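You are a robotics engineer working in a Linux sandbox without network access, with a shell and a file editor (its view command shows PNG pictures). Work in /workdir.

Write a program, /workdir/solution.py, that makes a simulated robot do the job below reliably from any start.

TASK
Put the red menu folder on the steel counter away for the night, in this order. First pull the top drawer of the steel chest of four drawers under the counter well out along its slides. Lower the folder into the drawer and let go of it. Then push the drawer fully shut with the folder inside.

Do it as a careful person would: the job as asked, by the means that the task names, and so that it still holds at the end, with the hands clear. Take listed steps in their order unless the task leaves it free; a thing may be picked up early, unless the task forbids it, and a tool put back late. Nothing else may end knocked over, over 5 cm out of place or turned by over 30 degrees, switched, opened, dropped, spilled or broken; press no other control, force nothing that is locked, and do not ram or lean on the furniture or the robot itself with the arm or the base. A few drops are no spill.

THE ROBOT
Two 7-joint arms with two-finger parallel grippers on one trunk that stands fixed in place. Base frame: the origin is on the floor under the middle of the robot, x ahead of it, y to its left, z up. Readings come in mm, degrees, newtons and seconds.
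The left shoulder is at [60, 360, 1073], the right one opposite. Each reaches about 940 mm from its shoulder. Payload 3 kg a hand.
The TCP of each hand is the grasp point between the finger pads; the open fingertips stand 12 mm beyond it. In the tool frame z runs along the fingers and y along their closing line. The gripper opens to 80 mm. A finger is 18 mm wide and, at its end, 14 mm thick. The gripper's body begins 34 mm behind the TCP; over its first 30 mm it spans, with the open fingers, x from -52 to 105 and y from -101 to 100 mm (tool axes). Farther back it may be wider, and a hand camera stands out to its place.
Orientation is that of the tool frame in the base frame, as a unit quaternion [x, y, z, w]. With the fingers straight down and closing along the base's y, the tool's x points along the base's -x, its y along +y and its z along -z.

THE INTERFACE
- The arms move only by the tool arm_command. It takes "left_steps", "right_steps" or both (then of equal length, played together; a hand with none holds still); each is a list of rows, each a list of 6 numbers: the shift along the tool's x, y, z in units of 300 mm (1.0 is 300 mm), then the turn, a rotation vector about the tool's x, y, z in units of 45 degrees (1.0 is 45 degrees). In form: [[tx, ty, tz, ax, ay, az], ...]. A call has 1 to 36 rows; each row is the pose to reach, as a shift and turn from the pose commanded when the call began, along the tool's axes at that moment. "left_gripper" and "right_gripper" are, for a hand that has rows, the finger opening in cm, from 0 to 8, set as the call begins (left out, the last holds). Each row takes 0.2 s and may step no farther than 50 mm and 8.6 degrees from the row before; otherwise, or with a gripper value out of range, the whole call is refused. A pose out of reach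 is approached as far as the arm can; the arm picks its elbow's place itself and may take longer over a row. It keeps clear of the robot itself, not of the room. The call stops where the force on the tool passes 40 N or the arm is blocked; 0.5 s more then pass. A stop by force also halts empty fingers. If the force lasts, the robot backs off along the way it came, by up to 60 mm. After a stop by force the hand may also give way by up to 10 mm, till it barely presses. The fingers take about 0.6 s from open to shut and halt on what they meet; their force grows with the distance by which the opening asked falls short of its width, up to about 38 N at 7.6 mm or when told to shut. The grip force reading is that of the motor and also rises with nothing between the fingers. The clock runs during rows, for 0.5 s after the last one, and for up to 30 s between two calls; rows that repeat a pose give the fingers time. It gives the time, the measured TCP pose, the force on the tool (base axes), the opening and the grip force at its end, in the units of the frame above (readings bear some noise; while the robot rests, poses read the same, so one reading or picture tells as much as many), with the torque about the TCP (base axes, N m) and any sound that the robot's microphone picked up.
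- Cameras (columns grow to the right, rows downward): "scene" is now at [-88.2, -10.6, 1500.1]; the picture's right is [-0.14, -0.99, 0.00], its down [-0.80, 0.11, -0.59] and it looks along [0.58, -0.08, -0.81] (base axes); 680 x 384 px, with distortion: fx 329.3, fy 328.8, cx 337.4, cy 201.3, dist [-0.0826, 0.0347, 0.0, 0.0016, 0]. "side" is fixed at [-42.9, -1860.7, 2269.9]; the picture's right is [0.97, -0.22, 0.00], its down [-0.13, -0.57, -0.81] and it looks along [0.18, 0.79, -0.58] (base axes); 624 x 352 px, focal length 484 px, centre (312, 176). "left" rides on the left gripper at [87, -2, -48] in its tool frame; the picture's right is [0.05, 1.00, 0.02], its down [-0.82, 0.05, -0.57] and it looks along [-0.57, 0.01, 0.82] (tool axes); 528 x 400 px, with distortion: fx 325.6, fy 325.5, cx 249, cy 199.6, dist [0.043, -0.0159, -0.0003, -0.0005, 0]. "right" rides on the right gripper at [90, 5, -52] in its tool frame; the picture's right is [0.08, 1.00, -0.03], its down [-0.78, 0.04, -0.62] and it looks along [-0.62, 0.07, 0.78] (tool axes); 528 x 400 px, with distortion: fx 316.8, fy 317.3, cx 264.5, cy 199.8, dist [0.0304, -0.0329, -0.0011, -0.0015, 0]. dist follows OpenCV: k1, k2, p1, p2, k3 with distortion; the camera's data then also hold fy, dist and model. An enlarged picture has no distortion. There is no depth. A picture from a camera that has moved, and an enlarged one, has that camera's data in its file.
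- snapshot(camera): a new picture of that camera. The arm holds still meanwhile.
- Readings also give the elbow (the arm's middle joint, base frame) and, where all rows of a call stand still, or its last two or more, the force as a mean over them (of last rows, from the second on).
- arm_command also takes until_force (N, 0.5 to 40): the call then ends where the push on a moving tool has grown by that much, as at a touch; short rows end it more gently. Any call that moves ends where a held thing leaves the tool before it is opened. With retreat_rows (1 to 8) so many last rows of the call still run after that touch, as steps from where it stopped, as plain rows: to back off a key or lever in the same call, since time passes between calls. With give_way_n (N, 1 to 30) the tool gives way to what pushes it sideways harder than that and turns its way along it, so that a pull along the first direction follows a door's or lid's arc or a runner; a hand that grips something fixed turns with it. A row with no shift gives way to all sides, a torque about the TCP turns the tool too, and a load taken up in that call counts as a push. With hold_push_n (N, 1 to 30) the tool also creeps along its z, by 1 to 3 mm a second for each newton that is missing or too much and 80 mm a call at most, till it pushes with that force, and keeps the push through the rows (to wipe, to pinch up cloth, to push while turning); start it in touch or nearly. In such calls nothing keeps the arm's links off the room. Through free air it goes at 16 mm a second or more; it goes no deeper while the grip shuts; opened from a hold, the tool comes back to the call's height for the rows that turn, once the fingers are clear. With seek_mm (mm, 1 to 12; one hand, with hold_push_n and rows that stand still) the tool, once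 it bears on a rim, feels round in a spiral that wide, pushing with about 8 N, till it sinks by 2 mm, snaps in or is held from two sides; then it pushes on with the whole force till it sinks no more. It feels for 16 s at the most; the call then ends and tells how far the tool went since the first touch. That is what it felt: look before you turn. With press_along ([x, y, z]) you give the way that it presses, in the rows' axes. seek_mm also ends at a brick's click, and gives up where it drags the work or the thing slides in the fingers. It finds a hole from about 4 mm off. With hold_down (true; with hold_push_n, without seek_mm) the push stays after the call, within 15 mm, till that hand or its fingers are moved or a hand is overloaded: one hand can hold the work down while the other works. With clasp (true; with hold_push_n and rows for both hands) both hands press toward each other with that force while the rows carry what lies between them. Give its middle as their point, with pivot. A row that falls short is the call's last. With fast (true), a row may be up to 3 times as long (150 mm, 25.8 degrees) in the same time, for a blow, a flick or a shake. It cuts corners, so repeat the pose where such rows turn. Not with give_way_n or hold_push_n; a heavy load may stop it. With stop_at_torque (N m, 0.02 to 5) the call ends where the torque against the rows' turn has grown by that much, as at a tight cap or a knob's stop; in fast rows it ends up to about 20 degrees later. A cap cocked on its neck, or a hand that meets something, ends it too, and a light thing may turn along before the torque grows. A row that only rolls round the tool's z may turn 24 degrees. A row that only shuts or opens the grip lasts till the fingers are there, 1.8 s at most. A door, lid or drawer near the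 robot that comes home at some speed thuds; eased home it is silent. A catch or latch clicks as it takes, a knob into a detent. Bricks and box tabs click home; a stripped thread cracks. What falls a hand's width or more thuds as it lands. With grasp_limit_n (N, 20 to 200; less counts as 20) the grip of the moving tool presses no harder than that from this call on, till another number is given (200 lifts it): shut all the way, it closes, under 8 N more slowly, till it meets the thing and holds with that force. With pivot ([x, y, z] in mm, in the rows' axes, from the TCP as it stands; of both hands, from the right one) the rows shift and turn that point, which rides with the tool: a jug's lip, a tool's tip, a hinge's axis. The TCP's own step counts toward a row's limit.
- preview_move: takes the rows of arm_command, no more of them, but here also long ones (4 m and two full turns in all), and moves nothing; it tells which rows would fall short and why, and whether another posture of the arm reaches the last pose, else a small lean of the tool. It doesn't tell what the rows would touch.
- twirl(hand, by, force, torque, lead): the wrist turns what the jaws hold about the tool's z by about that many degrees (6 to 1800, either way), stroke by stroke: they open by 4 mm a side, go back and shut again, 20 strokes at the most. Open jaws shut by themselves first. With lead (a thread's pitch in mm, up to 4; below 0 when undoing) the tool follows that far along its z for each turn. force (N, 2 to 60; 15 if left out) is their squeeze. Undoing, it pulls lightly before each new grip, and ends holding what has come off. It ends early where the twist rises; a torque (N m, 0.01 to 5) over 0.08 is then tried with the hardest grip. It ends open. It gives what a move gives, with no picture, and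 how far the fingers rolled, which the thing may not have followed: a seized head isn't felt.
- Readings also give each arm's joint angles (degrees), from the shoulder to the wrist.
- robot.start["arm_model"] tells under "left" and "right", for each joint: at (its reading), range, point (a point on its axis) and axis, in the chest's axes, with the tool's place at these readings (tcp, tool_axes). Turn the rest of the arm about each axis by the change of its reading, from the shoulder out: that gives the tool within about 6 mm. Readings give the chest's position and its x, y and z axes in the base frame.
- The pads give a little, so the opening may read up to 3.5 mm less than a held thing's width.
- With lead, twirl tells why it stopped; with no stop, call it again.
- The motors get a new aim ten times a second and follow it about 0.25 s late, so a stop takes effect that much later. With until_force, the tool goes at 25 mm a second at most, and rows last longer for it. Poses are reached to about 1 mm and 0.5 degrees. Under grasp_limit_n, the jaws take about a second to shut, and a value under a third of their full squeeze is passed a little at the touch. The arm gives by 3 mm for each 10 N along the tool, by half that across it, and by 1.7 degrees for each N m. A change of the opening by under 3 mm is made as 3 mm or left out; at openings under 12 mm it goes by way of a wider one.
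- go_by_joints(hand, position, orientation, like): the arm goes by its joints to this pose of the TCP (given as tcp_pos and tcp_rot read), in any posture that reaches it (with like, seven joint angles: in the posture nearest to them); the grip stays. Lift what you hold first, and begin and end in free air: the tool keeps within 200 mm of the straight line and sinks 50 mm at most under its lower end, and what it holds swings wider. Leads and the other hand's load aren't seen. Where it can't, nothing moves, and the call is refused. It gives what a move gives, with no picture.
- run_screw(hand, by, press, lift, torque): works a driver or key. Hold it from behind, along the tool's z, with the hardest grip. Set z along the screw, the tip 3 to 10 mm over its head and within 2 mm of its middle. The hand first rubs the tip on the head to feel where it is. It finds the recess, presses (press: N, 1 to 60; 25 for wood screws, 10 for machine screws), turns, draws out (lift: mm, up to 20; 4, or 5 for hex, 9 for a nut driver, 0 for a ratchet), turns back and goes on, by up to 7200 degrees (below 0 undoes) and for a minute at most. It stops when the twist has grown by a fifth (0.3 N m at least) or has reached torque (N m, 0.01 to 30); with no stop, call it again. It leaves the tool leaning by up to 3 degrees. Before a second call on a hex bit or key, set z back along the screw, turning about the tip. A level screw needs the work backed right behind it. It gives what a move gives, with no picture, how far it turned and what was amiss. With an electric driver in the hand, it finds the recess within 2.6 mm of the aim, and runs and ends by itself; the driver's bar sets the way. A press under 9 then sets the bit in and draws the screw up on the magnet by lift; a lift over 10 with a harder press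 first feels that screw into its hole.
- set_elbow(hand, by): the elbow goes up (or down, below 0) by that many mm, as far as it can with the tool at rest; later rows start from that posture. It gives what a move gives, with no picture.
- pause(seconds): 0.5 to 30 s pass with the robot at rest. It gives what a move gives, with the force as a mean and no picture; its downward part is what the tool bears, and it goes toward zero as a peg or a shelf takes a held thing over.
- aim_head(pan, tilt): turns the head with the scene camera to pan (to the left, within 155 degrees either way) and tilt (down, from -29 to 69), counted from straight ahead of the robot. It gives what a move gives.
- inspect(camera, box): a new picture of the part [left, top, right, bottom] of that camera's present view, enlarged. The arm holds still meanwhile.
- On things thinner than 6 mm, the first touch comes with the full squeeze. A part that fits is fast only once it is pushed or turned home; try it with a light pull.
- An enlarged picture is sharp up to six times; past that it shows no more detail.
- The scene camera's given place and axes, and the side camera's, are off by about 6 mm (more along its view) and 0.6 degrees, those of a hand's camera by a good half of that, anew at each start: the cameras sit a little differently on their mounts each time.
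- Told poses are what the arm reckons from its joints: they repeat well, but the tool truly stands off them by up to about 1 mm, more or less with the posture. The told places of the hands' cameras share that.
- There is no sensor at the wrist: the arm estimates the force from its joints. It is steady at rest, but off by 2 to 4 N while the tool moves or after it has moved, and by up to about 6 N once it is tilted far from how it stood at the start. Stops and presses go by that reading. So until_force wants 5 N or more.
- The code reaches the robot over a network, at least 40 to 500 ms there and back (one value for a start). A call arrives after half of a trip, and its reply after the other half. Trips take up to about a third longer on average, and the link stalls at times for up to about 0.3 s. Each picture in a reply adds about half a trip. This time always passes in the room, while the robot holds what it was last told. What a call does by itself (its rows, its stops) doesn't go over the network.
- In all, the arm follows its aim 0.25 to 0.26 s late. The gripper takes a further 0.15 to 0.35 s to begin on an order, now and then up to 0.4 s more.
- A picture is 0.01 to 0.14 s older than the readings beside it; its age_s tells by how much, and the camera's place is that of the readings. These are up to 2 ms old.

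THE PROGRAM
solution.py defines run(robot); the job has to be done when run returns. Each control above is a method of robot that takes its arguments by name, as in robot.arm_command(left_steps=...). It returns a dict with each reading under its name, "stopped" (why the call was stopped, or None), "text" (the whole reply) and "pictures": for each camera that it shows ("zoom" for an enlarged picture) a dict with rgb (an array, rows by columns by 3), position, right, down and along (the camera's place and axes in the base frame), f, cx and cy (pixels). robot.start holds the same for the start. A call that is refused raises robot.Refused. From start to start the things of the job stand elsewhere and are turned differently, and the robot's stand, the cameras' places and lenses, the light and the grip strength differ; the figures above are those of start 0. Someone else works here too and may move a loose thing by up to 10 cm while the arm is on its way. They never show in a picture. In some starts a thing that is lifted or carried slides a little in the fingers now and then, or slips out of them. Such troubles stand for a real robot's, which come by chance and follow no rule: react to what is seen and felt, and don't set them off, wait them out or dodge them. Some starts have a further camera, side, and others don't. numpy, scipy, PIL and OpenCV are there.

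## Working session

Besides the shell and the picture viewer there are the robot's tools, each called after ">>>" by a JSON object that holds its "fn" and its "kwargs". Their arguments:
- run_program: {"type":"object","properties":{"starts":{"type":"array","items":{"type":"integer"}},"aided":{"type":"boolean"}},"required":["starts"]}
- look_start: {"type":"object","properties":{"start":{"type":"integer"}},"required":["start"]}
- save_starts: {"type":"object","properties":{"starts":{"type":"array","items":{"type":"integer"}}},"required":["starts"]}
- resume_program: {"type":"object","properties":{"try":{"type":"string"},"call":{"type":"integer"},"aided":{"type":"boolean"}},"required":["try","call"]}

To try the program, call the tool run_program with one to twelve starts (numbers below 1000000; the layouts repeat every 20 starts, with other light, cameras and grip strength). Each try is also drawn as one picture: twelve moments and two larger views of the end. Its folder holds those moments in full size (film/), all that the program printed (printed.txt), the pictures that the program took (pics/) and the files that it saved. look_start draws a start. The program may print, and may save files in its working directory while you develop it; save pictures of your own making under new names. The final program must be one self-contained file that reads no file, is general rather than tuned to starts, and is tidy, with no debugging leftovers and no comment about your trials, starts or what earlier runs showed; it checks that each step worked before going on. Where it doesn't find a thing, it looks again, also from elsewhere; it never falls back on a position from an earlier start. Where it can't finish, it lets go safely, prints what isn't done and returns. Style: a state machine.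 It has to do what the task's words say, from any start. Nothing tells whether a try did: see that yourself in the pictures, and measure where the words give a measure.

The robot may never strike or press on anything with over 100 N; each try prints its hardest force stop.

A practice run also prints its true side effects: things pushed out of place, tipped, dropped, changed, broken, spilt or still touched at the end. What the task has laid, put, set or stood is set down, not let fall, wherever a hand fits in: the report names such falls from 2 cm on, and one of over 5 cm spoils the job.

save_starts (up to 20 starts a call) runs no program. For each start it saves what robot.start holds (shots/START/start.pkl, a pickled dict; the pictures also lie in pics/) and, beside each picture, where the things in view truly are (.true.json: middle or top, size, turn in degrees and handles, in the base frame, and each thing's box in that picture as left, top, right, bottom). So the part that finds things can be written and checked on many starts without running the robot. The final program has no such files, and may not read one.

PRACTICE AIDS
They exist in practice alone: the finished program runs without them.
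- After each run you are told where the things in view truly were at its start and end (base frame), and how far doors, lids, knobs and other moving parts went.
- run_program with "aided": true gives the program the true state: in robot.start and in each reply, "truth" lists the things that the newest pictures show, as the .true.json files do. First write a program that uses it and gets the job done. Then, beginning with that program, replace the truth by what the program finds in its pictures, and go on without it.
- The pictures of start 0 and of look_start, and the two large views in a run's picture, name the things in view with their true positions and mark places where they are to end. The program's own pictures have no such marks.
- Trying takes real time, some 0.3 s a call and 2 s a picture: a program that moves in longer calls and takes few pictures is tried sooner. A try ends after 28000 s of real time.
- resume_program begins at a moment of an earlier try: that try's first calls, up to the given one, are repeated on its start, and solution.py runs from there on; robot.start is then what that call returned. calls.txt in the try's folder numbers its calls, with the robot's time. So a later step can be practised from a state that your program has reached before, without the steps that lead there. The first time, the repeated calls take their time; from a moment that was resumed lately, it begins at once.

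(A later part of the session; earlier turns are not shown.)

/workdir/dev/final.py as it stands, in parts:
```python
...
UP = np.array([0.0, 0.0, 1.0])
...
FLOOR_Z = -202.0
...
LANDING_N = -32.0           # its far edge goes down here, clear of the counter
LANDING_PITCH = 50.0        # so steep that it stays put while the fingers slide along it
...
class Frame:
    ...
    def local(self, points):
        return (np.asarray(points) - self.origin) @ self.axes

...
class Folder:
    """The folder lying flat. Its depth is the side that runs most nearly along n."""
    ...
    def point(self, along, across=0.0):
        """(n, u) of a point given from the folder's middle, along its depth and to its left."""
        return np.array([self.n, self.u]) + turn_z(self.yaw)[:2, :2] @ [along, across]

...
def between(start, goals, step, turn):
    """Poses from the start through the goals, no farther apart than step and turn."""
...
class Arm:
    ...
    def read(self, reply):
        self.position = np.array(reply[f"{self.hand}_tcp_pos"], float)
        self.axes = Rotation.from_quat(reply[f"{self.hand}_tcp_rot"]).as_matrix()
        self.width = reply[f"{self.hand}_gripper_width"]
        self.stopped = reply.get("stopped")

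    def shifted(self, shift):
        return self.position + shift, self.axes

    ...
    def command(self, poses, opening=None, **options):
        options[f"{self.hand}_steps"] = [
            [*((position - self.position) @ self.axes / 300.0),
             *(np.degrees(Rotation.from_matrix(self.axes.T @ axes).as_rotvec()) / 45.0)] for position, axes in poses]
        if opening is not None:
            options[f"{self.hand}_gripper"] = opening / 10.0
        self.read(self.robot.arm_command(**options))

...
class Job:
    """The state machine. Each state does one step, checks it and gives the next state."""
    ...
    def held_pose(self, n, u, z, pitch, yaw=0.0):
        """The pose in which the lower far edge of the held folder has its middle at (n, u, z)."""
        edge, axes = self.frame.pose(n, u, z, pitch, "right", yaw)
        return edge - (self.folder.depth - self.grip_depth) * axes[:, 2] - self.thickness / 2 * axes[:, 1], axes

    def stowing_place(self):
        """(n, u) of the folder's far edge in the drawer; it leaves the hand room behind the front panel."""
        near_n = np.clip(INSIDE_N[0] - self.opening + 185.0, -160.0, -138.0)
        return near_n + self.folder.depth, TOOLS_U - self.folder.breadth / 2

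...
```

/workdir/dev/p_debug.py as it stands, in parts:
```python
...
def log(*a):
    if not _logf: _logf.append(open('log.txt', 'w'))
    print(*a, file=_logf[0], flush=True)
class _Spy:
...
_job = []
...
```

View /workdir/runs/055_start210/film.png

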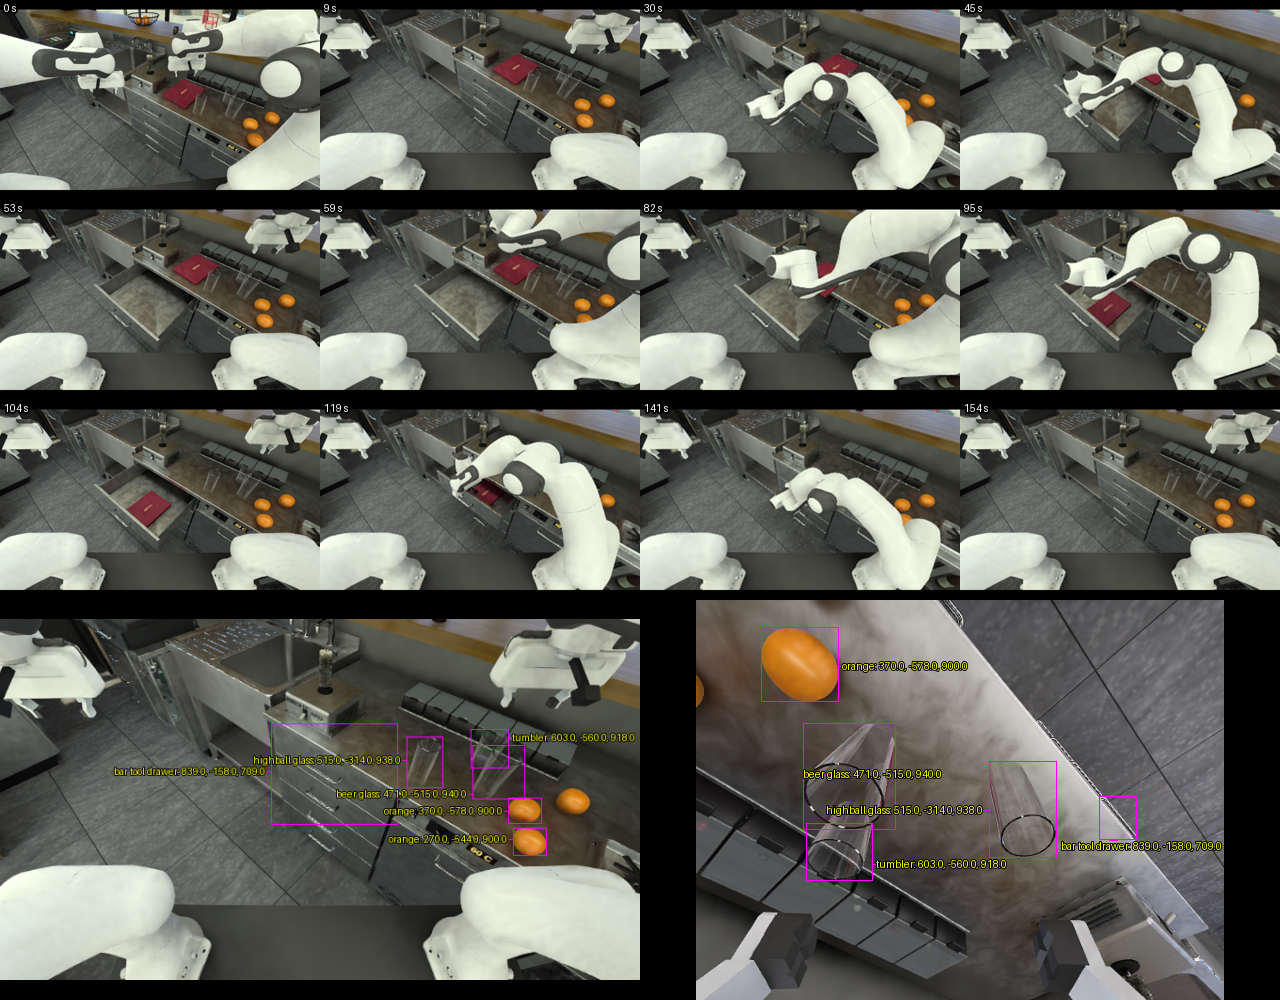

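View /workdir/runs/055_start211/film.png

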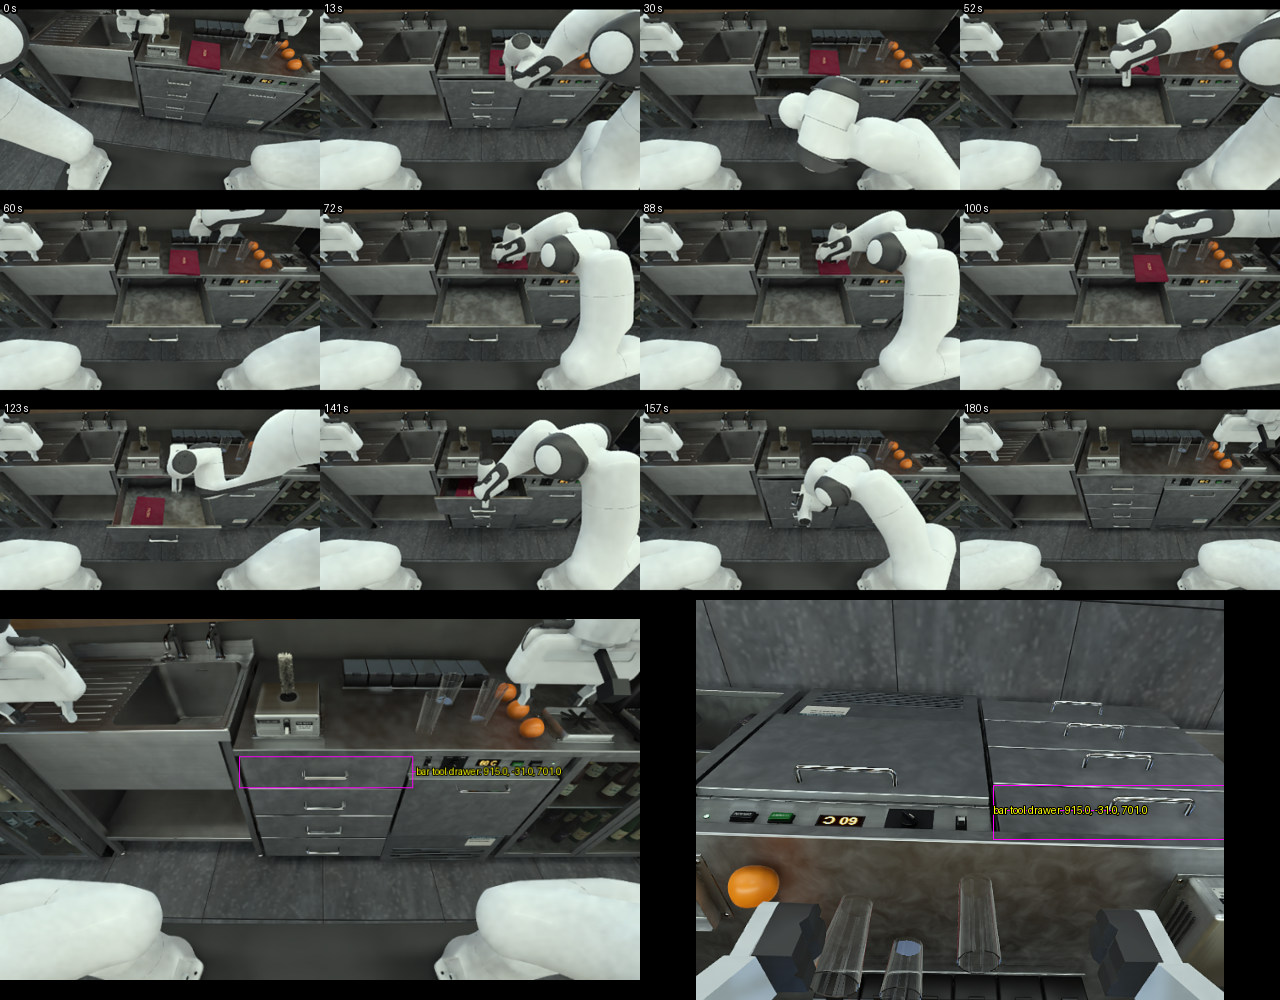

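```bash
cd /workdir && for s in 209 210 211; do echo == $s; ls runs/055_start$s; sed -n 36,66p runs/055_start$s/calls.txt | cut -c1-260; done
```

```text
== 209
calls.txt
film
film.png
pics
printed.txt
solution.py
36 77.4 s snapshot
37 79.3 s arm_command
38 82.8 s go_by_joints
39 83.1 s snapshot
40 85.6 s arm_command
41 87.6 s arm_command
42 87.9 s snapshot
43 89.8 s arm_command
44 92.0 s arm_command
45 96.5 s arm_command
46 97.8 s arm_command
47 99.6 s arm_command
48 101.0 s arm_command
49 101.2 s snapshot
50 102.9 s arm_command
51 103.2 s snapshot
52 105.2 s arm_command
53 106.8 s arm_command
54 117.0 s arm_command
55 119.9 s go_by_joints
56 120.2 s snapshot
57 123.2 s go_by_joints
58 125.2 s arm_command
59 127.6 s arm_command
60 129.6 s arm_command
61 132.6 s arm_command
62 134.3 s arm_command
63 136.3 s arm_command
64 139.1 s go_by_joints
65 141.7 s arm_command
66 143.9 s arm_command
== 210
calls.txt
film
film.png
pics
printed.txt
solution.py
36 76.2 s snapshot
37 78.0 s arm_command
38 82.2 s go_by_joints
39 82.4 s snapshot
40 84.8 s arm_command
41 86.6 s arm_command
42 86.8 s snapshot
43 88.9 s arm_command
44 90.8 s arm_command
45 94.8 s arm_command
46 100.7 s arm_command
47 103.6 s go_by_joints
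48 104.0 s snapshot
49 106.8 s go_by_joints
50 108.7 s arm_command
51 111.0 s arm_command
52 113.2 s arm_command
53 116.7 s arm_command
54 118.8 s arm_command
55 120.6 s arm_command
56 123.1 s go_by_joints
57 125.6 s arm_command
58 127.7 s arm_command
59 129.4 s arm_command
60 133.3 s arm_command
61 139.1 s arm_command
62 141.0 s arm_command
63 142.9 s arm_command
64 145.5 s arm_command
65 148.0 s arm_command
66 150.0 s arm_command
== 211
calls.txt
film
film.png
pics
printed.txt
solution.py
36 79.3 s snapshot
37 81.9 s arm_command
38 82.3 s snapshot
39 83.7 s arm_command
40 88.0 s arm_command
41 89.5 s arm_command
42 94.3 s arm_command
43 95.8 s arm_command
44 97.7 s arm_command
45 98.1 s snapshot
46 100.0 s arm_command
47 105.7 s go_by_joints
48 106.1 s snapshot
49 108.7 s arm_command
50 110.8 s arm_command
51 111.2 s snapshot
52 113.5 s arm_command
53 115.4 s arm_command
54 119.2 s arm_command
55 122.8 s arm_command
56 125.5 s go_by_joints
57 125.9 s snapshot
58 128.5 s go_by_joints
59 130.6 s arm_command
60 133.1 s arm_command
61 135.2 s arm_command
62 138.9 s arm_command
63 140.8 s arm_command
64 142.9 s arm_command
65 146.0 s go_by_joints
66 148.8 s arm_command
```

```bash
cd /workdir && cat dev/build.sh && cat dev/p_debug.py && grep -l "slipped out" runs/*/printed.txt runs/*/log.txt 2>/dev/null
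```

```text
#!/bin/bash
cd /workdir/dev
cat p_vision.py p_arm.py p_job.py > final.py
if [ "$1" = final ]; then cp final.py ../solution.py; else cat final.py p_debug.py > ../solution.py; fi
python -m py_compile ../solution.py && wc -l ../solution.py


# ------------------------------------------------------------------ development only
np.set_printoptions(precision=1, suppress=True, linewidth=250)
_run = run
_logf = []
def log(*a):
    if not _logf: _logf.append(open('log.txt', 'w'))
    print(*a, file=_logf[0], flush=True)
class _Spy:
    def __init__(s, robot):
        s.r = robot; s.start = robot.start; s.Refused = robot.Refused; s.k = 0; s.true = None; s.th = {}; s.state = ''
        s.note(robot.start)
    def note(s, r):
        if 'truth' not in r: return
        th = {t['name']: t for t in r['truth'] if 'top' not in t}; s.now = th; s.th.update(th)
        if s.true is None and 'bar tool drawer' in th:
            dr = th['bar tool drawer']; h = np.array(dr['handles'][0]); n = np.array(dr['centre']) - h; n[2] = 0; n = unit(n)
            o = h + n * dr['now']; o[2] = h[2] + 132.6
            s.true = Frame(o, np.degrees(np.arctan2(n[1], n[0])))
    def held(s, r, h, fr):
        f = s.now.get('menu folder') if 'truth' in r else None; d = s.now.get('bar tool drawer') if 'truth' in r else None
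        if not f or s.state not in ('take_folder', 'lower_folder', 'shorten_grip', 'lay_folder', 'release_folder', 'recover', 'rescue_folder'):
            return 'D%.1f' % d['now'] if d and 'now' in d and 'drawer' in s.state else ''
        A = Rotation.from_quat(r[h + '_tcp_rot']).as_matrix(); c = (np.array(f['centre']) - r[h + '_tcp_pos']) @ A
        return '| in tool %s tilt %s foot %.0f D%s' % (c.round(), f['tilt'], f['foot_top_z'][0] - fr.origin[2], d and d.get('now'))
    def __getattr__(s, name):
        f = getattr(s.r, name)
        def call(**kw):
            r = f(**kw); s.k += 1; s.note(r); fr = s.true or (_job[0].frame if _job else None) or Frame([0, 0, 0], 0)
            if name == 'arm_command':
                h = 'left' if 'left_steps' in kw else 'right'
                A = fr.axes.T @ Rotation.from_quat(r[h + '_tcp_rot']).as_matrix()
                extra = {k: v for k, v in kw.items() if 'steps' not in k and k != 'press_along'}
                snd = [l for l in r['text'].split('\n') if 'sound' in l or 'hear' in l or 'microphone' in l]
                log('  %3d t%.0f %s %2d' % (s.k, r['time'], h[0].upper(), len(kw[h + '_steps'])), fr.local(r[h + '_tcp_pos']), 'pitch %.0f' % np.degrees(np.arcsin(np.clip(-A[2, 2], -1, 1))),
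                      'F', np.array(r[h + '_wrist_force']) @ fr.axes, 'w', r[h + '_gripper_width'], 'g', r[h + '_finger_force'], 'q', np.array(r[h + '_joint angles']).round().astype(int), extra or '', (r['stopped'] or '')[11:85], snd or '', s.held(r, h, fr))
            else:
                out = ''
                if 'truth' in r and s.true:
                    f_ = s.now.get('menu folder'); d = s.now.get('bar tool drawer')
                    if f_: out += ' folder %s yaw %.0f tilt %s size %s' % (fr.local(f_['centre']), (f_['yaw'] - fr.yaw + 45) % 90 - 45, f_['tilt'], f_['size'])
                    if d and 'now' in d: out += ' drawer %.1f' % d['now']
                    o_ = s.now.get('bottle opener')
                    if o_ and 'centre' in o_: out += ' opener %s %.0f' % (fr.local(o_['centre'])[:2].round(), (o_['yaw'] - fr.yaw + 90) % 180 - 90)
                log('  %3d %s' % (s.k, name), kw if name != 'go_by_joints' else '', out)
            return r
        return call
_job = []
def _wrap(name):
    f = getattr(Job, name)
    def g(self):
        if not _job: _job.append(self)
        log('STATE', name); self.robot.state = name
        try:
            return f(self)
        finally:
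            t = self.robot.true
            if self.frame and name in ('look_around', 'measure_chest', 'open_drawer'):
                if t: log('  => frame err', t.local(self.frame.origin), 'yaw err %.2f' % (self.frame.yaw - t.yaw), 'opening', self.opening)
                else: log('  => frame', self.frame.origin, 'yaw %.2f' % self.frame.yaw, 'opening', self.opening)
            if self.folder and name in ('find_folder', 'regrip_folder'):
                fo = self.folder; c = (t or self.frame).local(self.frame.at(fo.n, fo.u, 0))
                log('  => folder', c[:2], 'yaw %.1f size %.1f %.1f' % (fo.yaw, fo.depth, fo.breadth))
    g.__name__ = name
    setattr(Job, name, g)
for _n in [k for k in 'clear_view look_around measure_chest open_drawer take_stock find_folder slide_folder take_folder lower_folder shorten_grip lay_folder release_folder close_drawer check_drawer recover give_up search_drawer'.split() if hasattr(Job, k)]:
    _wrap(_n)
_ld = Job.look_down_on_handle
def _ld2(self):
    p, h = _ld(self); log('  => from above: own frame', self.frame.local(h), 'true frame', self.robot.true and self.robot.true.local(h)); return p, h
Job.look_down_on_handle = _ld2
_so = Job.seen_opening
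def _so2(self, p):
    s = _so(self, p); log('  => seen opening %.0f believed %.0f' % (s, self.opening)); return s
Job.seen_opening = _so2
_lg = Job.seen_grip_depth
def _lg2(self):
    s = _lg(self); log('  => grip depth', s); return s
Job.seen_grip_depth = _lg2
def run(robot):
    _run(_Spy(robot))
runs/046_start3/printed.txt
runs/047_start117/printed.txt
runs/048_start117/printed.txt
runs/050_start130/printed.txt
runs/051_start170/printed.txt
runs/054_start126/printed.txt
runs/055_start209/printed.txt
runs/055_start210/printed.txt
runs/055_start211/printed.txt
```

```bash
cd /workdir && mkdir -p dev/good3 && cp solution.py dev/p_*.py dev/good3/ && ls dev && cat dev/hook_slip.py && ls runs/055_start211/pics runs/055_start211/film
```

```text
a1.py
a2.py
a3.py
a4.py
a5.py
a6.py
a7.py
a8.py
a9.py
base.py
build.sh
common.py
e1.py
e2.py
e3.py
e4.py
e5.py
e6.py
final.py
good1
good2
good3
hook_drawer.py
hook_rec.py
hook_slip.py
kin.py
mont.py
off.py
p_arm.py
p_debug.py
p_job.py
p_job_stand.py
p_vision.py
p_vision_old.py
t1.py
x1.sh
x2.sh
x3.sh

_carry = Job.carry
_done = []
def _carry2(self, *goals):
    if _done: return _carry(self, *goals)
    _done.append(1); arm = self.arm
    poses = between((arm.position, arm.axes), goals, 30., 5.5)
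    k = ROWS[int(round(self.robot.true.origin[1]))]
    log('slip at row', k, 'of', len(poses))
    self.route += goals
    arm.command(poses[:k]); arm.command(poses[k:k + 3], opening=arm.width + 25); arm.grip(0)
    raise Trouble('test slip')
Job.carry = _carry2
_ts = Job.take_stock
def _ts2(self):
    nxt = _ts(self)
    if _done and STOP:
        log('next', nxt.__name__); self.stowed = self.shut = True; return None
    return nxt
Job.take_stock = _ts2
runs/055_start211/film:
00_0s.png
01_13s.png
02_30s.png
03_52s.png
04_60s.png
05_72s.png
06_88s.png
07_100s.png
08_123s.png
09_141s.png
10_157s.png
11_180s.png

runs/055_start211/pics:
000_left.json
000_left.png
000_right.json
000_right.png
000_scene.json
000_scene.png
000_side.json
000_side.png
005_scene.json
005_scene.png
009_right.json
009_right.png
011_right.json
011_right.png
030_scene.json
030_scene.png
031_scene.json
031_scene.png
035_right.json
035_right.png
037_right.json
037_right.png
047_right.json
047_right.png
049_right.json
049_right.png
059_right.json
059_right.png
064_right.json
064_right.png
067_right.json
067_right.png
075_scene.json
075_scene.png
100_right.json
100_right.png
```

```bash
cd /workdir && python - <<'E'
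s=open('dev/p_debug.py').read()
if 'FULLTEXT' not in s:
    s=s.replace("            else:\n                out = ''","                if r['stopped'] and s.state in ('lower_folder', 'lay_folder', 'recover'): log('     FULLTEXT', r['stopped'], '| torque', r[h + '_ft_torque'])\n            else:\n                out = ''")
    open('dev/p_debug.py','w').write(s)
E
bash dev/build.sh; for r in 046_start3 048_start117 050_start130 051_start170 054_start126; do echo == $r; cat runs/$r/printed.txt | head -3; grep -A9 "STATE lower_folder" runs/$r/log.txt | cut -c1-250 | grep -v go_by | head -4; done
```

```text
1017 ../solution.py
== 046_start3
Setback in release_folder: test
Setback in lower_folder: the folder has slipped out
Setback in recover: the right hand was stopped: stopped in row 1 (right hand): the held thing left the tool; the commanded pose is now the measured one
STATE lower_folder
   46 t94 R 16 [-137.9  -83.6  -48.6] pitch 50 F [-2.1 -0.8 -2.8] w 21.3 g 43.7 q [  38   26  -10  127 -132   14   64]    | in tool [ 3.  0. 74.] tilt 50 foot -191 D401.8
   47 t95 R  3 [-138.2  -83.8  -61.3] pitch 50 F [-2.1 -0.6 -1.1] w 21.3 g 44.3 q [  38   28   -9  126 -134   16   65] {'until_force': 10.0}   | in tool [ 4. -0. 74.] tilt 50 foot -203 D401.8
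STATE shorten_grip
== 048_start117
Setback in lay_folder: the folder has slipped out
Not done as asked: the folder slipped into the drawer before it was laid down.
STATE lower_folder
   45 t84 R  1 [ -35.3 -139.8   22.8] pitch 1 F [-1.   2.4 -5.1] w 20.5 g 42.4 q [  29   22   -6  148 -152   80   88]    | in tool [ -1.   0. 110.] tilt 1 foot 9 D401.8
   46 t85 R  1 [ -55.8 -139.6   37. ] pitch 3 F [ 0.7 -0.2 -3.5] w 20.5 g 42.1 q [  30   16   -6  152 -152   76   86]    | in tool [ -0.   0. 111.] tilt 3 foot 11 D401.8
   47 t86 R  1 [ -75.8 -139.1   53.7] pitch 7 F [-0.9  1.  -4.4] w 20.5 g 42.3 q [  30    9   -6  156 -150   69   83]    | in tool [ -1.   1. 111.] tilt 7 foot 12 D401.8
== 050_start130
Setback in open_drawer: the right hand fell short of its goal
Setback in lay_folder: the folder has slipped out
Not done as asked: the folder slipped into the drawer before it was laid down.
STATE lower_folder
   48 t97 R 19 [-182.1  -42.4    8. ] pitch 50 F [-0.1  1.4 -1.9] w 21.8 g 29.6 q [ 11  48  53 102 -78  82  48]    | in tool [ -3.   2. 120.] tilt 51 foot -203 D398.2
   49 t98 R  3 [-184.   -41.    -1.6] pitch 48 F [-1.3  0.7  4.1] w 21.7 g 29.7 q [ 13  49  51 101 -79  83  49] {'until_force': 10.0}   | in tool [ -3.  -1. 119.] tilt 48 foot -203 D391.4
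STATE shorten_grip
== 051_start170
Setback in lay_folder: the folder has slipped out
Not done as asked: the folder slipped into the drawer before it was laid down.
STATE lower_folder
   44 t105 R 19 [-187.   -45.4   11.2] pitch 50 F [ 0.3  2.4 -1.3] w 21.6 g 35.8 q [ 12  46  52 102 -76  81  48]    | in tool [ -0.  -1. 112.] tilt 50 foot -192 D400.8
   45 t106 R  3 [-186.5  -45.6   -1.3] pitch 50 F [-0.1  1.9 -2.1] w 21.6 g 35.7 q [ 13  47  51 103 -78  80  49] {'until_force': 10.0}   | in tool [  0.  -0. 112.] tilt 50 foot -203 D400.8
STATE shorten_grip
== 054_start126
Setback in open_drawer: test at first grip
Setback in open_drawer: test in mid pull
Setback in lower_folder: the folder has slipped out
STATE lower_folder
   77 t197 R 20 [-205.9  -39.   146.5] pitch 42 F [-3.4  1.5 -1.1] w 0.0 g 21.8 q [ 28 -20   3 156 -86  25  22]  row 16 (right hand): the held thing left the tool; the commanded pose is n ['heard: thud'] | in tool [126. 236. 242.] tilt 1 foot -203 D3
STATE recover
   78 t200 R  3 [-197.8  -39.3  200.6] pitch 42 F [-3.7  1.5 -1.8] w 0.0 g 21.2 q [ 30 -26   1 155 -72  26   6] {'until_force': 20.0}   | in tool [126. 282. 273.] tilt 0 foot -203 D396.6
```

>>> {"fn": "run_program", "kwargs": {"starts": [209,210,211], "aided": true}}

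```text
start 209: the program ran to its end; ended at 158 s after 69 calls; force stops 0; side effects: none; picture: runs/056_start209/film.png
truly, at the start (base frame, mm): bar tool drawer middle [758.0, -123.0, 702.0], slid to 61.3 (shut 0.0, open 484.0); menu folder middle [701.0, -254.0, 869.0], turned 152.0 degrees; highball glass middle [469.0, -293.0, 931.0], turned -130.0 degrees; tumbler middle [547.0, -430.0, 911.0], turned 95.0 degrees; beer glass middle [374.0, -427.0, 933.0], turned 65.0 degrees; polisher's switch middle [763.0, 51.0, 901.0], turned to -0.0 degrees (shut 0.0, open 50.0); polishing brush middle [854.0, -35.0, 1032.0], turned to 0.0 degrees (shut 0.0, open 360.0); lid of the cherry well middle [823.0, -498.0, 921.0], turned to -0.0 degrees (shut 0.0, open 95.0); cherry middle [819.0, -468.0, 873.0], turned 62.0 degrees; lid of the onion well middle [754.0, -571.0, 921.0], turned to -0.0 degrees (shut 0.0, open 95.0); lid of the olive well middle [891.0, -425.0, 921.0], turned to -0.0 degrees (shut 0.0, open 95.0); onion middle [749.0, -540.0, 873.0], turned 107.0 degrees; cherry middle [807.0, -509.0, 873.0], turned -66.0 degrees; glasswasher power switch middle [408.0, -313.0, 765.0], turned to 50.0 degrees (shut 0.0, open 50.0); olive middle [884.0, -396.0, 873.0], turned -178.0 degrees; olive middle [875.0, -432.0, 873.0], turned 91.0 degrees
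truly, at the end (base frame, mm): bar tool drawer middle [803.0, -165.0, 702.0], slid to 0.0 (shut 0.0, open 484.0); menu folder middle [795.0, -264.0, 666.0], turned 121.0 degrees; beer glass middle [374.0, -427.0, 933.0], turned 65.0 degrees; highball glass middle [469.0, -293.0, 931.0], turned -130.0 degrees; tumbler middle [547.0, -430.0, 911.0], turned 95.0 degrees; orange middle [271.0, -538.0, 893.0], turned 93.0 degrees; orange middle [348.0, -603.0, 893.0], turned 91.0 degrees
truly, parts that move: bar tool drawer slides from 0 (shut) to 484 (open) mm: 61.3 at the start, -0 to 358.9 on the way, 0 at the end; polisher's switch turns from 0 (shut) to 50 (open) degrees: -0 at the start, -0 to -0 on the way, -0 at the end; polishing brush turns from 0 (shut) to 360 (open) degrees: 0 at the start, 0 to 0 on the way, 0 at the end; lid of the cherry well turns from 0 (shut) to 95 (open) degrees: -0 at the start, -0 to -0 on the way, -0 at the end; lid of the onion well turns from 0 (shut) to 95 (open) degrees: -0 at the start, -0 to -0 on the way, -0 at the end; lid of the olive well turns from 0 (shut) to 95 (open) degrees: -0 at the start, -0 to -0 on the way, -0 at the end; glasswasher power switch turns from 0 (shut) to 50 (open) degrees: 50 at the start, 50 to 50 on the way, 50 at the end; coaster drawer slides from 0 (shut) to 484 (open) mm: 0 at the start, 0 to 0 on the way, 0 at the end
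Setback in lower_folder: the folder has slipped out
Not done as asked: the folder slipped into the drawer before it was laid down.

start 210: the program ran to its end; ended at 157 s after 69 calls; force stops 0; side effects: menu folder was dropped, not set down; menu folder was let fall 11 cm into its place; picture: runs/056_start210/film.png
truly, at the start (base frame, mm): bar tool drawer middle [839.0, -158.0, 709.0], slid to 0.0 (shut 0.0, open 484.0); menu folder middle [721.0, -271.0, 876.0], turned -47.0 degrees; highball glass middle [515.0, -314.0, 938.0], turned 154.0 degrees; polishing brush middle [888.0, -27.0, 1039.0], turned to 0.0 degrees (shut 0.0, open 360.0); beer glass middle [471.0, -515.0, 940.0], turned 142.0 degrees; glasswasher power switch middle [447.0, -314.0, 772.0], turned to 50.0 degrees (shut 0.0, open 50.0); polisher's switch middle [794.0, 57.0, 908.0], turned to -0.0 degrees (shut 0.0, open 50.0); tumbler middle [603.0, -560.0, 918.0], turned 84.0 degrees; vinegar bottle middle [950.0, -406.0, 1216.0], turned 28.0 degrees; lid of the cherry well middle [865.0, -491.0, 928.0], turned to -0.0 degrees (shut 0.0, open 95.0); lid of the olive well middle [932.0, -416.0, 928.0], turned to -0.0 degrees (shut 0.0, open 95.0); lid of the onion well middle [799.0, -565.0, 928.0], turned to -0.0 degrees (shut 0.0, open 95.0); glasswasher programme dial middle [385.0, -392.0, 765.0], turned to -0.0 degrees (shut 0.0, open 90.0)
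truly, at the end (base frame, mm): bar tool drawer middle [839.0, -158.0, 709.0], slid to 0.0 (shut 0.0, open 484.0); menu folder middle [749.0, -232.0, 673.0], turned -39.0 degrees; beer glass middle [471.0, -515.0, 940.0], turned 142.0 degrees; highball glass middle [515.0, -314.0, 938.0], turned 154.0 degrees; orange middle [370.0, -578.0, 900.0], turned 99.0 degrees; orange middle [270.0, -544.0, 900.0], turned 3.0 degrees; tumbler middle [603.0, -560.0, 918.0], turned 84.0 degrees
truly, parts that move: bar tool drawer slides from 0 (shut) to 484 (open) mm: 0 at the start, 0 to 397.2 on the way, 0 at the end; polishing brush turns from 0 (shut) to 360 (open) degrees: 0 at the start, 0 to 0 on the way, 0 at the end; glasswasher power switch turns from 0 (shut) to 50 (open) degrees: 50 at the start, 50 to 50 on the way, 50 at the end; polisher's switch turns from 0 (shut) to 50 (open) degrees: -0 at the start, -0 to -0 on the way, -0 at the end; lid of the cherry well turns from 0 (shut) to 95 (open) degrees: -0 at the start, -0 to -0 on the way, -0 at the end; lid of the olive well turns from 0 (shut) to 95 (open) degrees: -0 at the start, -0 to -0 on the way, -0 at the end; lid of the onion well turns from 0 (shut) to 95 (open) degrees: -0 at the start, -0 to -0 on the way, -0 at the end; glasswasher programme dial turns from 0 (shut) to 90 (open) degrees: -0 at the start, -0 to -0 on the way, -0 at the end
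Setback in lower_folder: the folder has slipped out
Not done as asked: the folder slipped into the drawer before it was laid down.

start 211: the program ran to its end; ended at 213 s after 90 calls; force stops 0; side effects: none; picture: runs/056_start211/film.png
truly, at the start (base frame, mm): bar tool drawer middle [880.0, -30.0, 701.0], slid to 35.1 (shut 0.0, open 484.0); menu folder middle [828.0, -183.0, 868.0], turned -6.0 degrees; polisher's switch middle [740.0, 101.0, 900.0], turned to -0.0 degrees (shut 0.0, open 50.0); highball glass middle [792.0, -380.0, 930.0], turned -107.0 degrees; polishing brush middle [865.0, 100.0, 1031.0], turned to 0.0 degrees (shut 0.0, open 360.0); glasswasher power switch middle [725.0, -407.0, 764.0], turned to 50.0 degrees (shut 0.0, open 50.0)
truly, at the end (base frame, mm): bar tool drawer middle [915.0, -31.0, 701.0], slid to -0.0 (shut 0.0, open 484.0); menu folder middle [1079.0, -82.0, 665.0], turned 0.0 degrees
truly, parts that move: bar tool drawer slides from 0 (shut) to 484 (open) mm: 35.1 at the start, -0 to 400.4 on the way, -0 at the end; polisher's switch turns from 0 (shut) to 50 (open) degrees: -0 at the start, -0 to -0 on the way, -0 at the end; polishing brush turns from 0 (shut) to 360 (open) degrees: 0 at the start, 0 to 0 on the way, 0 at the end; glasswasher power switch turns from 0 (shut) to 50 (open) degrees: 50 at the start, 50 to 50 on the way, 50 at the end; glasswasher programme dial turns from 0 (shut) to 90 (open) degrees: -0 at the start, -0 to -0 on the way, -0 at the end; coaster drawer slides from 0 (shut) to 484 (open) mm: 0 at the start, 0 to 0 on the way, 0 at the end; lid of the olive well turns from 0 (shut) to 95 (open) degrees: -0 at the start, -0 to -0 on the way,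 -0 at the end; lid of the cherry well turns from 0 (shut) to 95 (open) degrees: -0 at the start, -0 to -0 on the way, -0 at the end
```

```bash
cd /workdir && for r in 209 210 211; do echo == $r; grep -B5 -A10 "STATE lower_folder" runs/056_start$r/log.txt | cut -c1-300 ; done
```

```text
== 209
   41 t87 R  4 [ -58.2 -142.9   10.1] pitch -0 F [-0.1  1.  -1.9] w 59.5 g 0.1 q [ 40  38  17 122 -90 102  69] {'until_force': 10.0}   | in tool [  4.  -1. 137.] tilt 0 foot 0 D358.1
   42 snapshot {'camera': 'right'}  folder [  78.9 -141.4   11.4] yaw 2 tilt 0 size [279.0, 206.0, 22.0] drawer 358.1 opener [-148.  169.] -49
  => grip depth 3.5166187264746704
   43 t89 R  4 [ -32.4 -141.5   10.3] pitch -0 F [-0.9  1.9 -1.9] w 59.5 g 0.0 q [ 38  38  16 122 -92 100  69] {'until_force': 10.0}   | in tool [  5.  -1. 111.] tilt 0 foot 0 D358.1
   44 t91 R  3 [ -32.6 -141.4   11.4] pitch -0 F [-0.9  1.8  0.9] w 21.8 g 21.0 q [ 38  38  16 122 -92 100  69] {'right_gripper': 0.0}   | in tool [  5.   0. 111.] tilt 0 foot 0 D358.1
STATE lower_folder
   45 t95 R 18 [-180.   -46.5    9.9] pitch 50 F [-1.1  0.1 -1.9] w 0.0 g 15.6 q [ 32  34  28 108 -61  68  47]  row 18 (right hand): the held thing left the tool; the commanded pose is n  | in tool [ 30.  41. 226.] tilt 0 foot -203 D354.8
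     FULLTEXT stopped in row 18 (right hand): the held thing left the tool; the commanded pose is now the measured one | torque [-0.29, -0.2, 0.08]
STATE recover
   46 t104 R  7 [-180.6  -46.5  198.7] pitch 50 F [ 0.5  1.  -1.6] w 0.0 g 15.9 q [ 29  17  32 104 -48  79  31] {'until_force': 20.0}   | in tool [ 31. 162. 373.] tilt 0 foot -203 D354.8
   47 go_by_joints   folder [ -67.5  -76.9 -191.6] yaw -16 tilt 0 size [279.0, 206.0, 22.0] drawer 354.8
STATE take_stock
   48 snapshot {'camera': 'scene'}  folder [ -67.5  -76.9 -191.6] yaw -16 tilt 0 size [279.0, 206.0, 22.0] drawer 354.8
  => seen opening 368 believed 361
STATE close_drawer
   49 go_by_joints   folder [ -67.5  -76.9 -191.6] yaw -16 tilt 0 size [279.0, 206.0, 22.0] drawer 354.8 opener [-145.  169.] -49
== 210
   41 t87 R  4 [-127.1 -129.8   10.3] pitch -0 F [2.7 4.  0.9] w 60.0 g 0.1 q [ 31  48  33 111 -93 115  64] {'until_force': 10.0}   | in tool [ -2.  -1. 138.] tilt 0 foot 0 D397.2
   42 snapshot {'camera': 'right'}  folder [  10.7 -131.6   11.4] yaw -2 tilt 0 size [282.0, 208.0, 22.0] drawer 397.2 opener [-192.  221.] -82
  => grip depth -1.6818195339454691
   43 t89 R  4 [ -95.7 -130.2   10.2] pitch -0 F [-0.6  3.9 -0.6] w 60.0 g 0.0 q [ 29  46  32 112 -95 113  64] {'until_force': 10.0}   | in tool [ -1.  -1. 106.] tilt 0 foot 0 D397.2
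   44 t91 R  3 [ -95.7 -130.3   10.5] pitch -0 F [0.5 4.2 0.2] w 21.6 g 36.2 q [ 29  46  32 113 -95 112  64] {'right_gripper': 0.0}   | in tool [ -2.  -1. 108.] tilt 0 foot -1 D397.2
STATE lower_folder
   45 t95 R 17 [-185.7  -44.4   54.2] pitch 47 F [0.7 2.9 1.8] w 0.0 g 28.1 q [ 16  40  48 102 -72  82  45]  row 16 (right hand): the held thing left the tool; the commanded pose is n ['heard: thud'] | in tool [ 70. 165. 177.] tilt 1 foot -201 D394.5
     FULLTEXT stopped in row 16 (right hand): the held thing left the tool; the commanded pose is now the measured one | torque [-0.08, 0.27, -0.12]
STATE recover
   46 t102 R  6 [-186.   -44.5  199.8] pitch 47 F [ 1.7  3.  -0.3] w 0.0 g 27.6 q [ 12  27  54  98 -62  88  33] {'until_force': 20.0}   | in tool [ 69. 266. 287.] tilt 0 foot -203 D394.4
   47 go_by_joints   folder [-186.  -114.7 -191.6] yaw 3 tilt 0 size [282.0, 208.0, 22.0] drawer 394.4
STATE take_stock
   48 snapshot {'camera': 'scene'}  folder [-186.  -114.7 -191.6] yaw 3 tilt 0 size [282.0, 208.0, 22.0] drawer 394.4
  => seen opening 399 believed 401
STATE close_drawer
   49 go_by_joints   folder [-186.  -114.7 -191.6] yaw 3 tilt 0 size [282.0, 208.0, 22.0] drawer 394.4 opener [-189.  221.] -82
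== 211
   50 t116 R  4 [ -63.5 -170.7   10.4] pitch -0 F [-2.2 -3.2  2. ] w 60.0 g 0.0 q [  26   29   -3  138 -154   78   85] {'until_force': 10.0}   | in tool [ -1.  -1. 135.] tilt 0 foot 0 D400.4
   51 snapshot {'camera': 'right'}  folder [  71.4 -171.1   11.4] yaw -0 tilt 0 size [279.0, 208.0, 21.0] drawer 400.4 opener [-156.  212.] 90
  => grip depth 1.3483903381068665
   52 t118 R  4 [ -34.9 -170.8   11.1] pitch -0 F [-2.  -3.   3.5] w 60.0 g 0.1 q [  25   31   -3  133 -156   75   85] {'until_force': 10.0}   | in tool [ -0.  -0. 106.] tilt 0 foot 0 D400.4
   53 t120 R  3 [ -35.  -170.8   11. ] pitch 0 F [-1.7 -3.1  3.7] w 21.0 g 44.0 q [  25   31   -3  133 -156   75   85] {'right_gripper': 0.0}   | in tool [ -1.  -0. 106.] tilt 0 foot 0 D400.4
STATE lower_folder
   54 t125 R 19 [-183.7  -51.5    9.1] pitch 50 F [-0.9 -0.5 -2.7] w 21.0 g 44.1 q [  25   15    6  136 -107   22   43]    | in tool [ -1.   0. 107.] tilt 50 foot -186 D400.4
   55 t127 R  3 [-183.9  -51.7   -5.2] pitch 50 F [-0.6 -2.9 -3.2] w 21.0 g 44.1 q [  25   17    6  135 -110   23   46] {'until_force': 10.0}   | in tool [ -1.  -0. 106.] tilt 50 foot -202 D400.4
STATE shorten_grip
   56 t129 R  3 [-183.9  -51.8   -4.8] pitch 50 F [-1.9 -2.6 -0.3] w 28.2 g 0.1 q [  25   17    6  135 -110   23   46] {'right_gripper': 2.8}   | in tool [ -1.   2. 109.] tilt 49 foot -203 D400.4
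   57 t131 R  3 [-190.3  -52.2    2.4] pitch 50 F [-2.8 -1.8 -1.9] w 28.0 g 0.4 q [  25   15    7  137 -108   23   45]    | in tool [ -0.   2. 118.] tilt 49 foot -203 D400.4
   58 snapshot {'camera': 'right'}  folder [-115.6  -51.7  -89.6] yaw -0 tilt 49 size [279.0, 208.0, 21.0] drawer 400.4 opener [-156.  212.] 90
  => grip depth 19.702900377289733
   59 t133 R  5 [-201.1  -52.6   15.5] pitch 50 F [-1.1 -2.  -0.5] w 28.0 g 0.2 q [  26   12    7  139 -106   22   43]    | in tool [ -1.   3. 135.] tilt 49 foot -203 D400.4
   60 snapshot {'camera': 'right'}  folder [-116.6  -51.7  -89.6] yaw -0 tilt 49 size [279.0, 208.0, 21.0] drawer 400.4 opener [-156.  212.] 90
  => grip depth 2.308682539243129
```

```bash
cd /workdir && grep -n "=> frame\|=> folder" runs/056_start210/log.txt runs/056_start209/log.txt | cut -c1-160; cat > dev/hook_probe.py <<'E'

def run(robot):
    spy = _Spy(robot); job = Job(spy); _job.append(job); spy.state = 'lower_folder'
    spy.snapshot(camera='scene')
    fr = job.frame = spy.true; arm = job.arm
    f = spy.th['menu folder']; c = fr.local(f['centre']); log(f)
    job.opening = spy.th['bar tool drawer']['now']
    yaw = np.degrees(np.arctan2(*(fr.axes.T @ arm.axes[:, 2])[1::-1]))
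    folder = job.folder = Folder(c[0], c[1], yaw, f['size'][0], f['size'][1])
    job.thickness = arm.width
    job.grip_depth = folder.depth / 2 - (np.array(f['centre']) - arm.position) @ arm.axes[:, 2]
    far_n, far_u = folder.point(folder.depth / 2)
    edge_u = far_u - (far_n - 35.0) * np.tan(np.radians(folder.yaw))
    _, u = job.stowing_place()
    goals = (arm.shifted(12.0 * UP), job.held_pose((far_n + 35) / 2, (far_u + edge_u) / 2, 12, 14, folder.yaw),
             job.held_pose(35, edge_u, 12, 30, folder.yaw), job.held_pose(LANDING_N, u, 10, 40),
             job.held_pose(LANDING_N, u, FLOOR_Z + 15, LANDING_PITCH))
    poses = between((arm.position, arm.axes), goals, 30., 5.5)
    log('rows', len(poses))
    a = 0
    for b in CUTS:
        arm.command(poses[a:b]); a = b
        f = spy.now.get('menu folder')
        if f: log('    row', b, 'centre', fr.local(f['centre']), 'yaw', (f['yaw'] - fr.yaw + 45) % 90 - 45)
        if arm.stopped: break
CUTS = [12, 13, 14, 15, 16, 17, 18, 19]
E
cat dev/final.py dev/p_debug.py dev/hook_probe.py > solution.py
```

```text
runs/056_start210/log.txt:7:  => frame err [ 8.  14.2 -4.6] yaw err -0.38 opening None
runs/056_start210/log.txt:15:  => frame err [ 4.1 -2.7 -0.3] yaw err 0.26 opening 2.6344687232659947
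runs/056_start210/log.txt:32:  => frame err [ 4.1 -2.7  0.2] yaw err 0.26 opening 400.59757048715835
runs/056_start210/log.txt:40:  => folder [ 212.6 -162.7] yaw -4.8 size 276.2 202.2
runs/056_start210/log.txt:52:  => folder [   9.9 -133. ] yaw -1.7 size 274.9 201.4
runs/056_start209/log.txt:7:  => frame err [-9.1  9.1  2.4] yaw err 0.17 opening None
runs/056_start209/log.txt:15:  => frame err [ 3.  -4.   3.4] yaw err 0.12 opening 59.21167570376261
runs/056_start209/log.txt:32:  => frame err [ 3.  -4.  -0.7] yaw err 0.12 opening 361.25611556944074
runs/056_start209/log.txt:40:  => folder [ 213.7 -131.2] yaw 15.3 size 278.7 204.7
runs/056_start209/log.txt:52:  => folder [  80.1 -137. ] yaw 2.3 size 278.7 204.6
```

>>> {"fn": "resume_program", "kwargs": {"try": "056_start210", "call": 44, "aided": true}}

```text
start 210: the program ran to its end; ended at 95 s after 2 calls; force stops 0; side effects: menu folder was dropped, not set down; menu folder was let fall 13 cm into its place; picture: runs/057_start210/film.png
truly, at the start (base frame, mm): bar tool drawer middle [839.0, -158.0, 709.0], slid to 0.0 (shut 0.0, open 484.0); menu folder middle [721.0, -271.0, 876.0], turned -47.0 degrees; highball glass middle [515.0, -314.0, 938.0], turned 154.0 degrees; polishing brush middle [888.0, -27.0, 1039.0], turned to 0.0 degrees (shut 0.0, open 360.0); beer glass middle [471.0, -515.0, 940.0], turned 142.0 degrees; glasswasher power switch middle [447.0, -314.0, 772.0], turned to 50.0 degrees (shut 0.0, open 50.0); polisher's switch middle [794.0, 57.0, 908.0], turned to -0.0 degrees (shut 0.0, open 50.0); tumbler middle [603.0, -560.0, 918.0], turned 84.0 degrees; vinegar bottle middle [950.0, -406.0, 1216.0], turned 28.0 degrees; lid of the cherry well middle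 [865.0, -491.0, 928.0], turned to -0.0 degrees (shut 0.0, open 95.0); lid of the olive well middle [932.0, -416.0, 928.0], turned to -0.0 degrees (shut 0.0, open 95.0); lid of the onion well middle [799.0, -565.0, 928.0], turned to -0.0 degrees (shut 0.0, open 95.0); glasswasher programme dial middle [385.0, -392.0, 765.0], turned to -0.0 degrees (shut 0.0, open 90.0)
truly, at the end (base frame, mm): bar tool drawer middle [543.0, 109.0, 709.0], slid to 398.7 (shut 0.0, open 484.0); menu folder middle [461.0, -4.0, 695.0], turned -33.0 degrees; bar tool drawer top [627.0, 33.0, 662.0], turned -132.0 degrees; polisher's switch middle [794.0, 57.0, 908.0], turned to -0.0 degrees (shut 0.0, open 50.0); polishing brush middle [888.0, -27.0, 1039.0], turned to 0.0 degrees (shut 0.0, open 360.0); highball glass middle [515.0, -314.0, 938.0], turned 154.0 degrees; bottle opener middle [675.0, 286.0, 664.0], turned -124.0 degrees
truly, parts that move: bar tool drawer slides from 0 (shut) to 484 (open) mm: 0 at the start, 0 to 398.8 on the way, 398.7 at the end; polishing brush turns from 0 (shut) to 360 (open) degrees: 0 at the start, 0 to 0 on the way, 0 at the end; glasswasher power switch turns from 0 (shut) to 50 (open) degrees: 50 at the start, 50 to 50 on the way, 50 at the end; polisher's switch turns from 0 (shut) to 50 (open) degrees: -0 at the start, -0 to -0 on the way, -0 at the end; lid of the cherry well turns from 0 (shut) to 95 (open) degrees: -0 at the start, -0 to -0 on the way, -0 at the end; lid of the olive well turns from 0 (shut) to 95 (open) degrees: -0 at the start, -0 to -0 on the way, -0 at the end; lid of the onion well turns from 0 (shut) to 95 (open) degrees: -0 at the start, -0 to -0 on the way, -0 at the end; glasswasher programme dial turns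 from 0 (shut) to 90 (open) degrees: -0 at the start, -0 to -0 on the way, -0 at the end
```

```bash
cd /workdir && d=$(ls -d runs/* | tail -1); echo $d; cut -c1-330 $d/log.txt
```

```text
runs/057_start210
    1 snapshot {'camera': 'scene'}  folder [  11.  -132.9   11.4] yaw -2 tilt 0 size [282.0, 208.0, 22.0] drawer 397.2 opener [-192.  221.] -82
{'name': 'menu folder', 'centre': [592.0, -113.0, 876.0], 'size': [282.0, 208.0, 22.0], 'yaw': -44.0, 'tilt': 0, 'foot_top_z': [864.0, 888.0]}
rows 17
    2 t95 R 12 [-210.4  -44.6  150.2] pitch 42 F [1.5 3.6 1.4] w 0.0 g 27.3 q [ 18  33  51  99 -69  92  40]  row 12 (right hand): the held thing left the tool; the commanded pose is n ['heard: thud'] | in tool [ 96. 189. 224.] tilt 15 foot -192 D398.8
     FULLTEXT stopped in row 12 (right hand): the held thing left the tool; the commanded pose is now the measured one | torque [-0.1, 0.3, -0.25]
    row 12 centre [-167.9 -139.8 -139.6] yaw 6.760299703897871
```

```bash
cd /workdir && sed -i 's/^CUTS = .*/CUTS = [7, 8, 9, 10, 11, 12, 13, 14, 15, 16, 17]/' dev/hook_probe.py && cat dev/final.py dev/p_debug.py dev/hook_probe.py > solution.py
```

```text
(no output)
```

>>> {"fn": "resume_program", "kwargs": {"try": "056_start210", "call": 44, "aided": true}}

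```text
start 210: the program ran to its end; ended at 103 s after 12 calls; force stops 0; side effects: menu folder tipped; menu folder is still touched; picture: runs/058_start210/film.png
truly, at the start (base frame, mm): bar tool drawer middle [839.0, -158.0, 709.0], slid to 0.0 (shut 0.0, open 484.0); menu folder middle [721.0, -271.0, 876.0], turned -47.0 degrees; highball glass middle [515.0, -314.0, 938.0], turned 154.0 degrees; polishing brush middle [888.0, -27.0, 1039.0], turned to 0.0 degrees (shut 0.0, open 360.0); beer glass middle [471.0, -515.0, 940.0], turned 142.0 degrees; glasswasher power switch middle [447.0, -314.0, 772.0], turned to 50.0 degrees (shut 0.0, open 50.0); polisher's switch middle [794.0, 57.0, 908.0], turned to -0.0 degrees (shut 0.0, open 50.0); tumbler middle [603.0, -560.0, 918.0], turned 84.0 degrees; vinegar bottle middle [950.0, -406.0, 1216.0], turned 28.0 degrees; lid of the cherry well middle [865.0, -491.0, 928.0], turned to -0.0 degrees (shut 0.0, open 95.0); lid of the olive well middle [932.0, -416.0, 928.0], turned to -0.0 degrees (shut 0.0, open 95.0); lid of the onion well middle [799.0, -565.0, 928.0], turned to -0.0 degrees (shut 0.0, open 95.0); glasswasher programme dial middle [385.0, -392.0, 765.0], turned to -0.0 degrees (shut 0.0, open 90.0)
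truly, at the end (base frame, mm): bar tool drawer middle [544.0, 108.0, 709.0], slid to 397.2 (shut 0.0, open 484.0); menu folder middle [559.0, 38.0, 788.0], turned -42.0 degrees; bar tool drawer top [628.0, 32.0, 662.0], turned -132.0 degrees; polisher's switch middle [794.0, 57.0, 908.0], turned to -0.0 degrees (shut 0.0, open 50.0); bottle opener middle [676.0, 286.0, 664.0], turned -124.0 degrees; highball glass middle [515.0, -314.0, 938.0], turned 154.0 degrees; glasswasher power switch middle [447.0, -314.0, 772.0], turned to 50.0 degrees (shut 0.0, open 50.0); polishing brush middle [888.0, -27.0, 1039.0], turned to 0.0 degrees (shut 0.0, open 360.0)
truly, parts that move: bar tool drawer slides from 0 (shut) to 484 (open) mm: 0 at the start, 0 to 397.2 on the way, 397.2 at the end; polishing brush turns from 0 (shut) to 360 (open) degrees: 0 at the start, 0 to 0 on the way, 0 at the end; glasswasher power switch turns from 0 (shut) to 50 (open) degrees: 50 at the start, 50 to 50 on the way, 50 at the end; polisher's switch turns from 0 (shut) to 50 (open) degrees: -0 at the start, -0 to -0 on the way, -0 at the end; lid of the cherry well turns from 0 (shut) to 95 (open) degrees: -0 at the start, -0 to -0 on the way, -0 at the end; lid of the olive well turns from 0 (shut) to 95 (open) degrees: -0 at the start, -0 to -0 on the way, -0 at the end; lid of the onion well turns from 0 (shut) to 95 (open) degrees: -0 at the start, -0 to -0 on the way, -0 at the end; glasswasher programme dial turns from 0 (shut) to 90 (open) degrees: -0 at the start, -0 to -0 on the way, -0 at the end
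```

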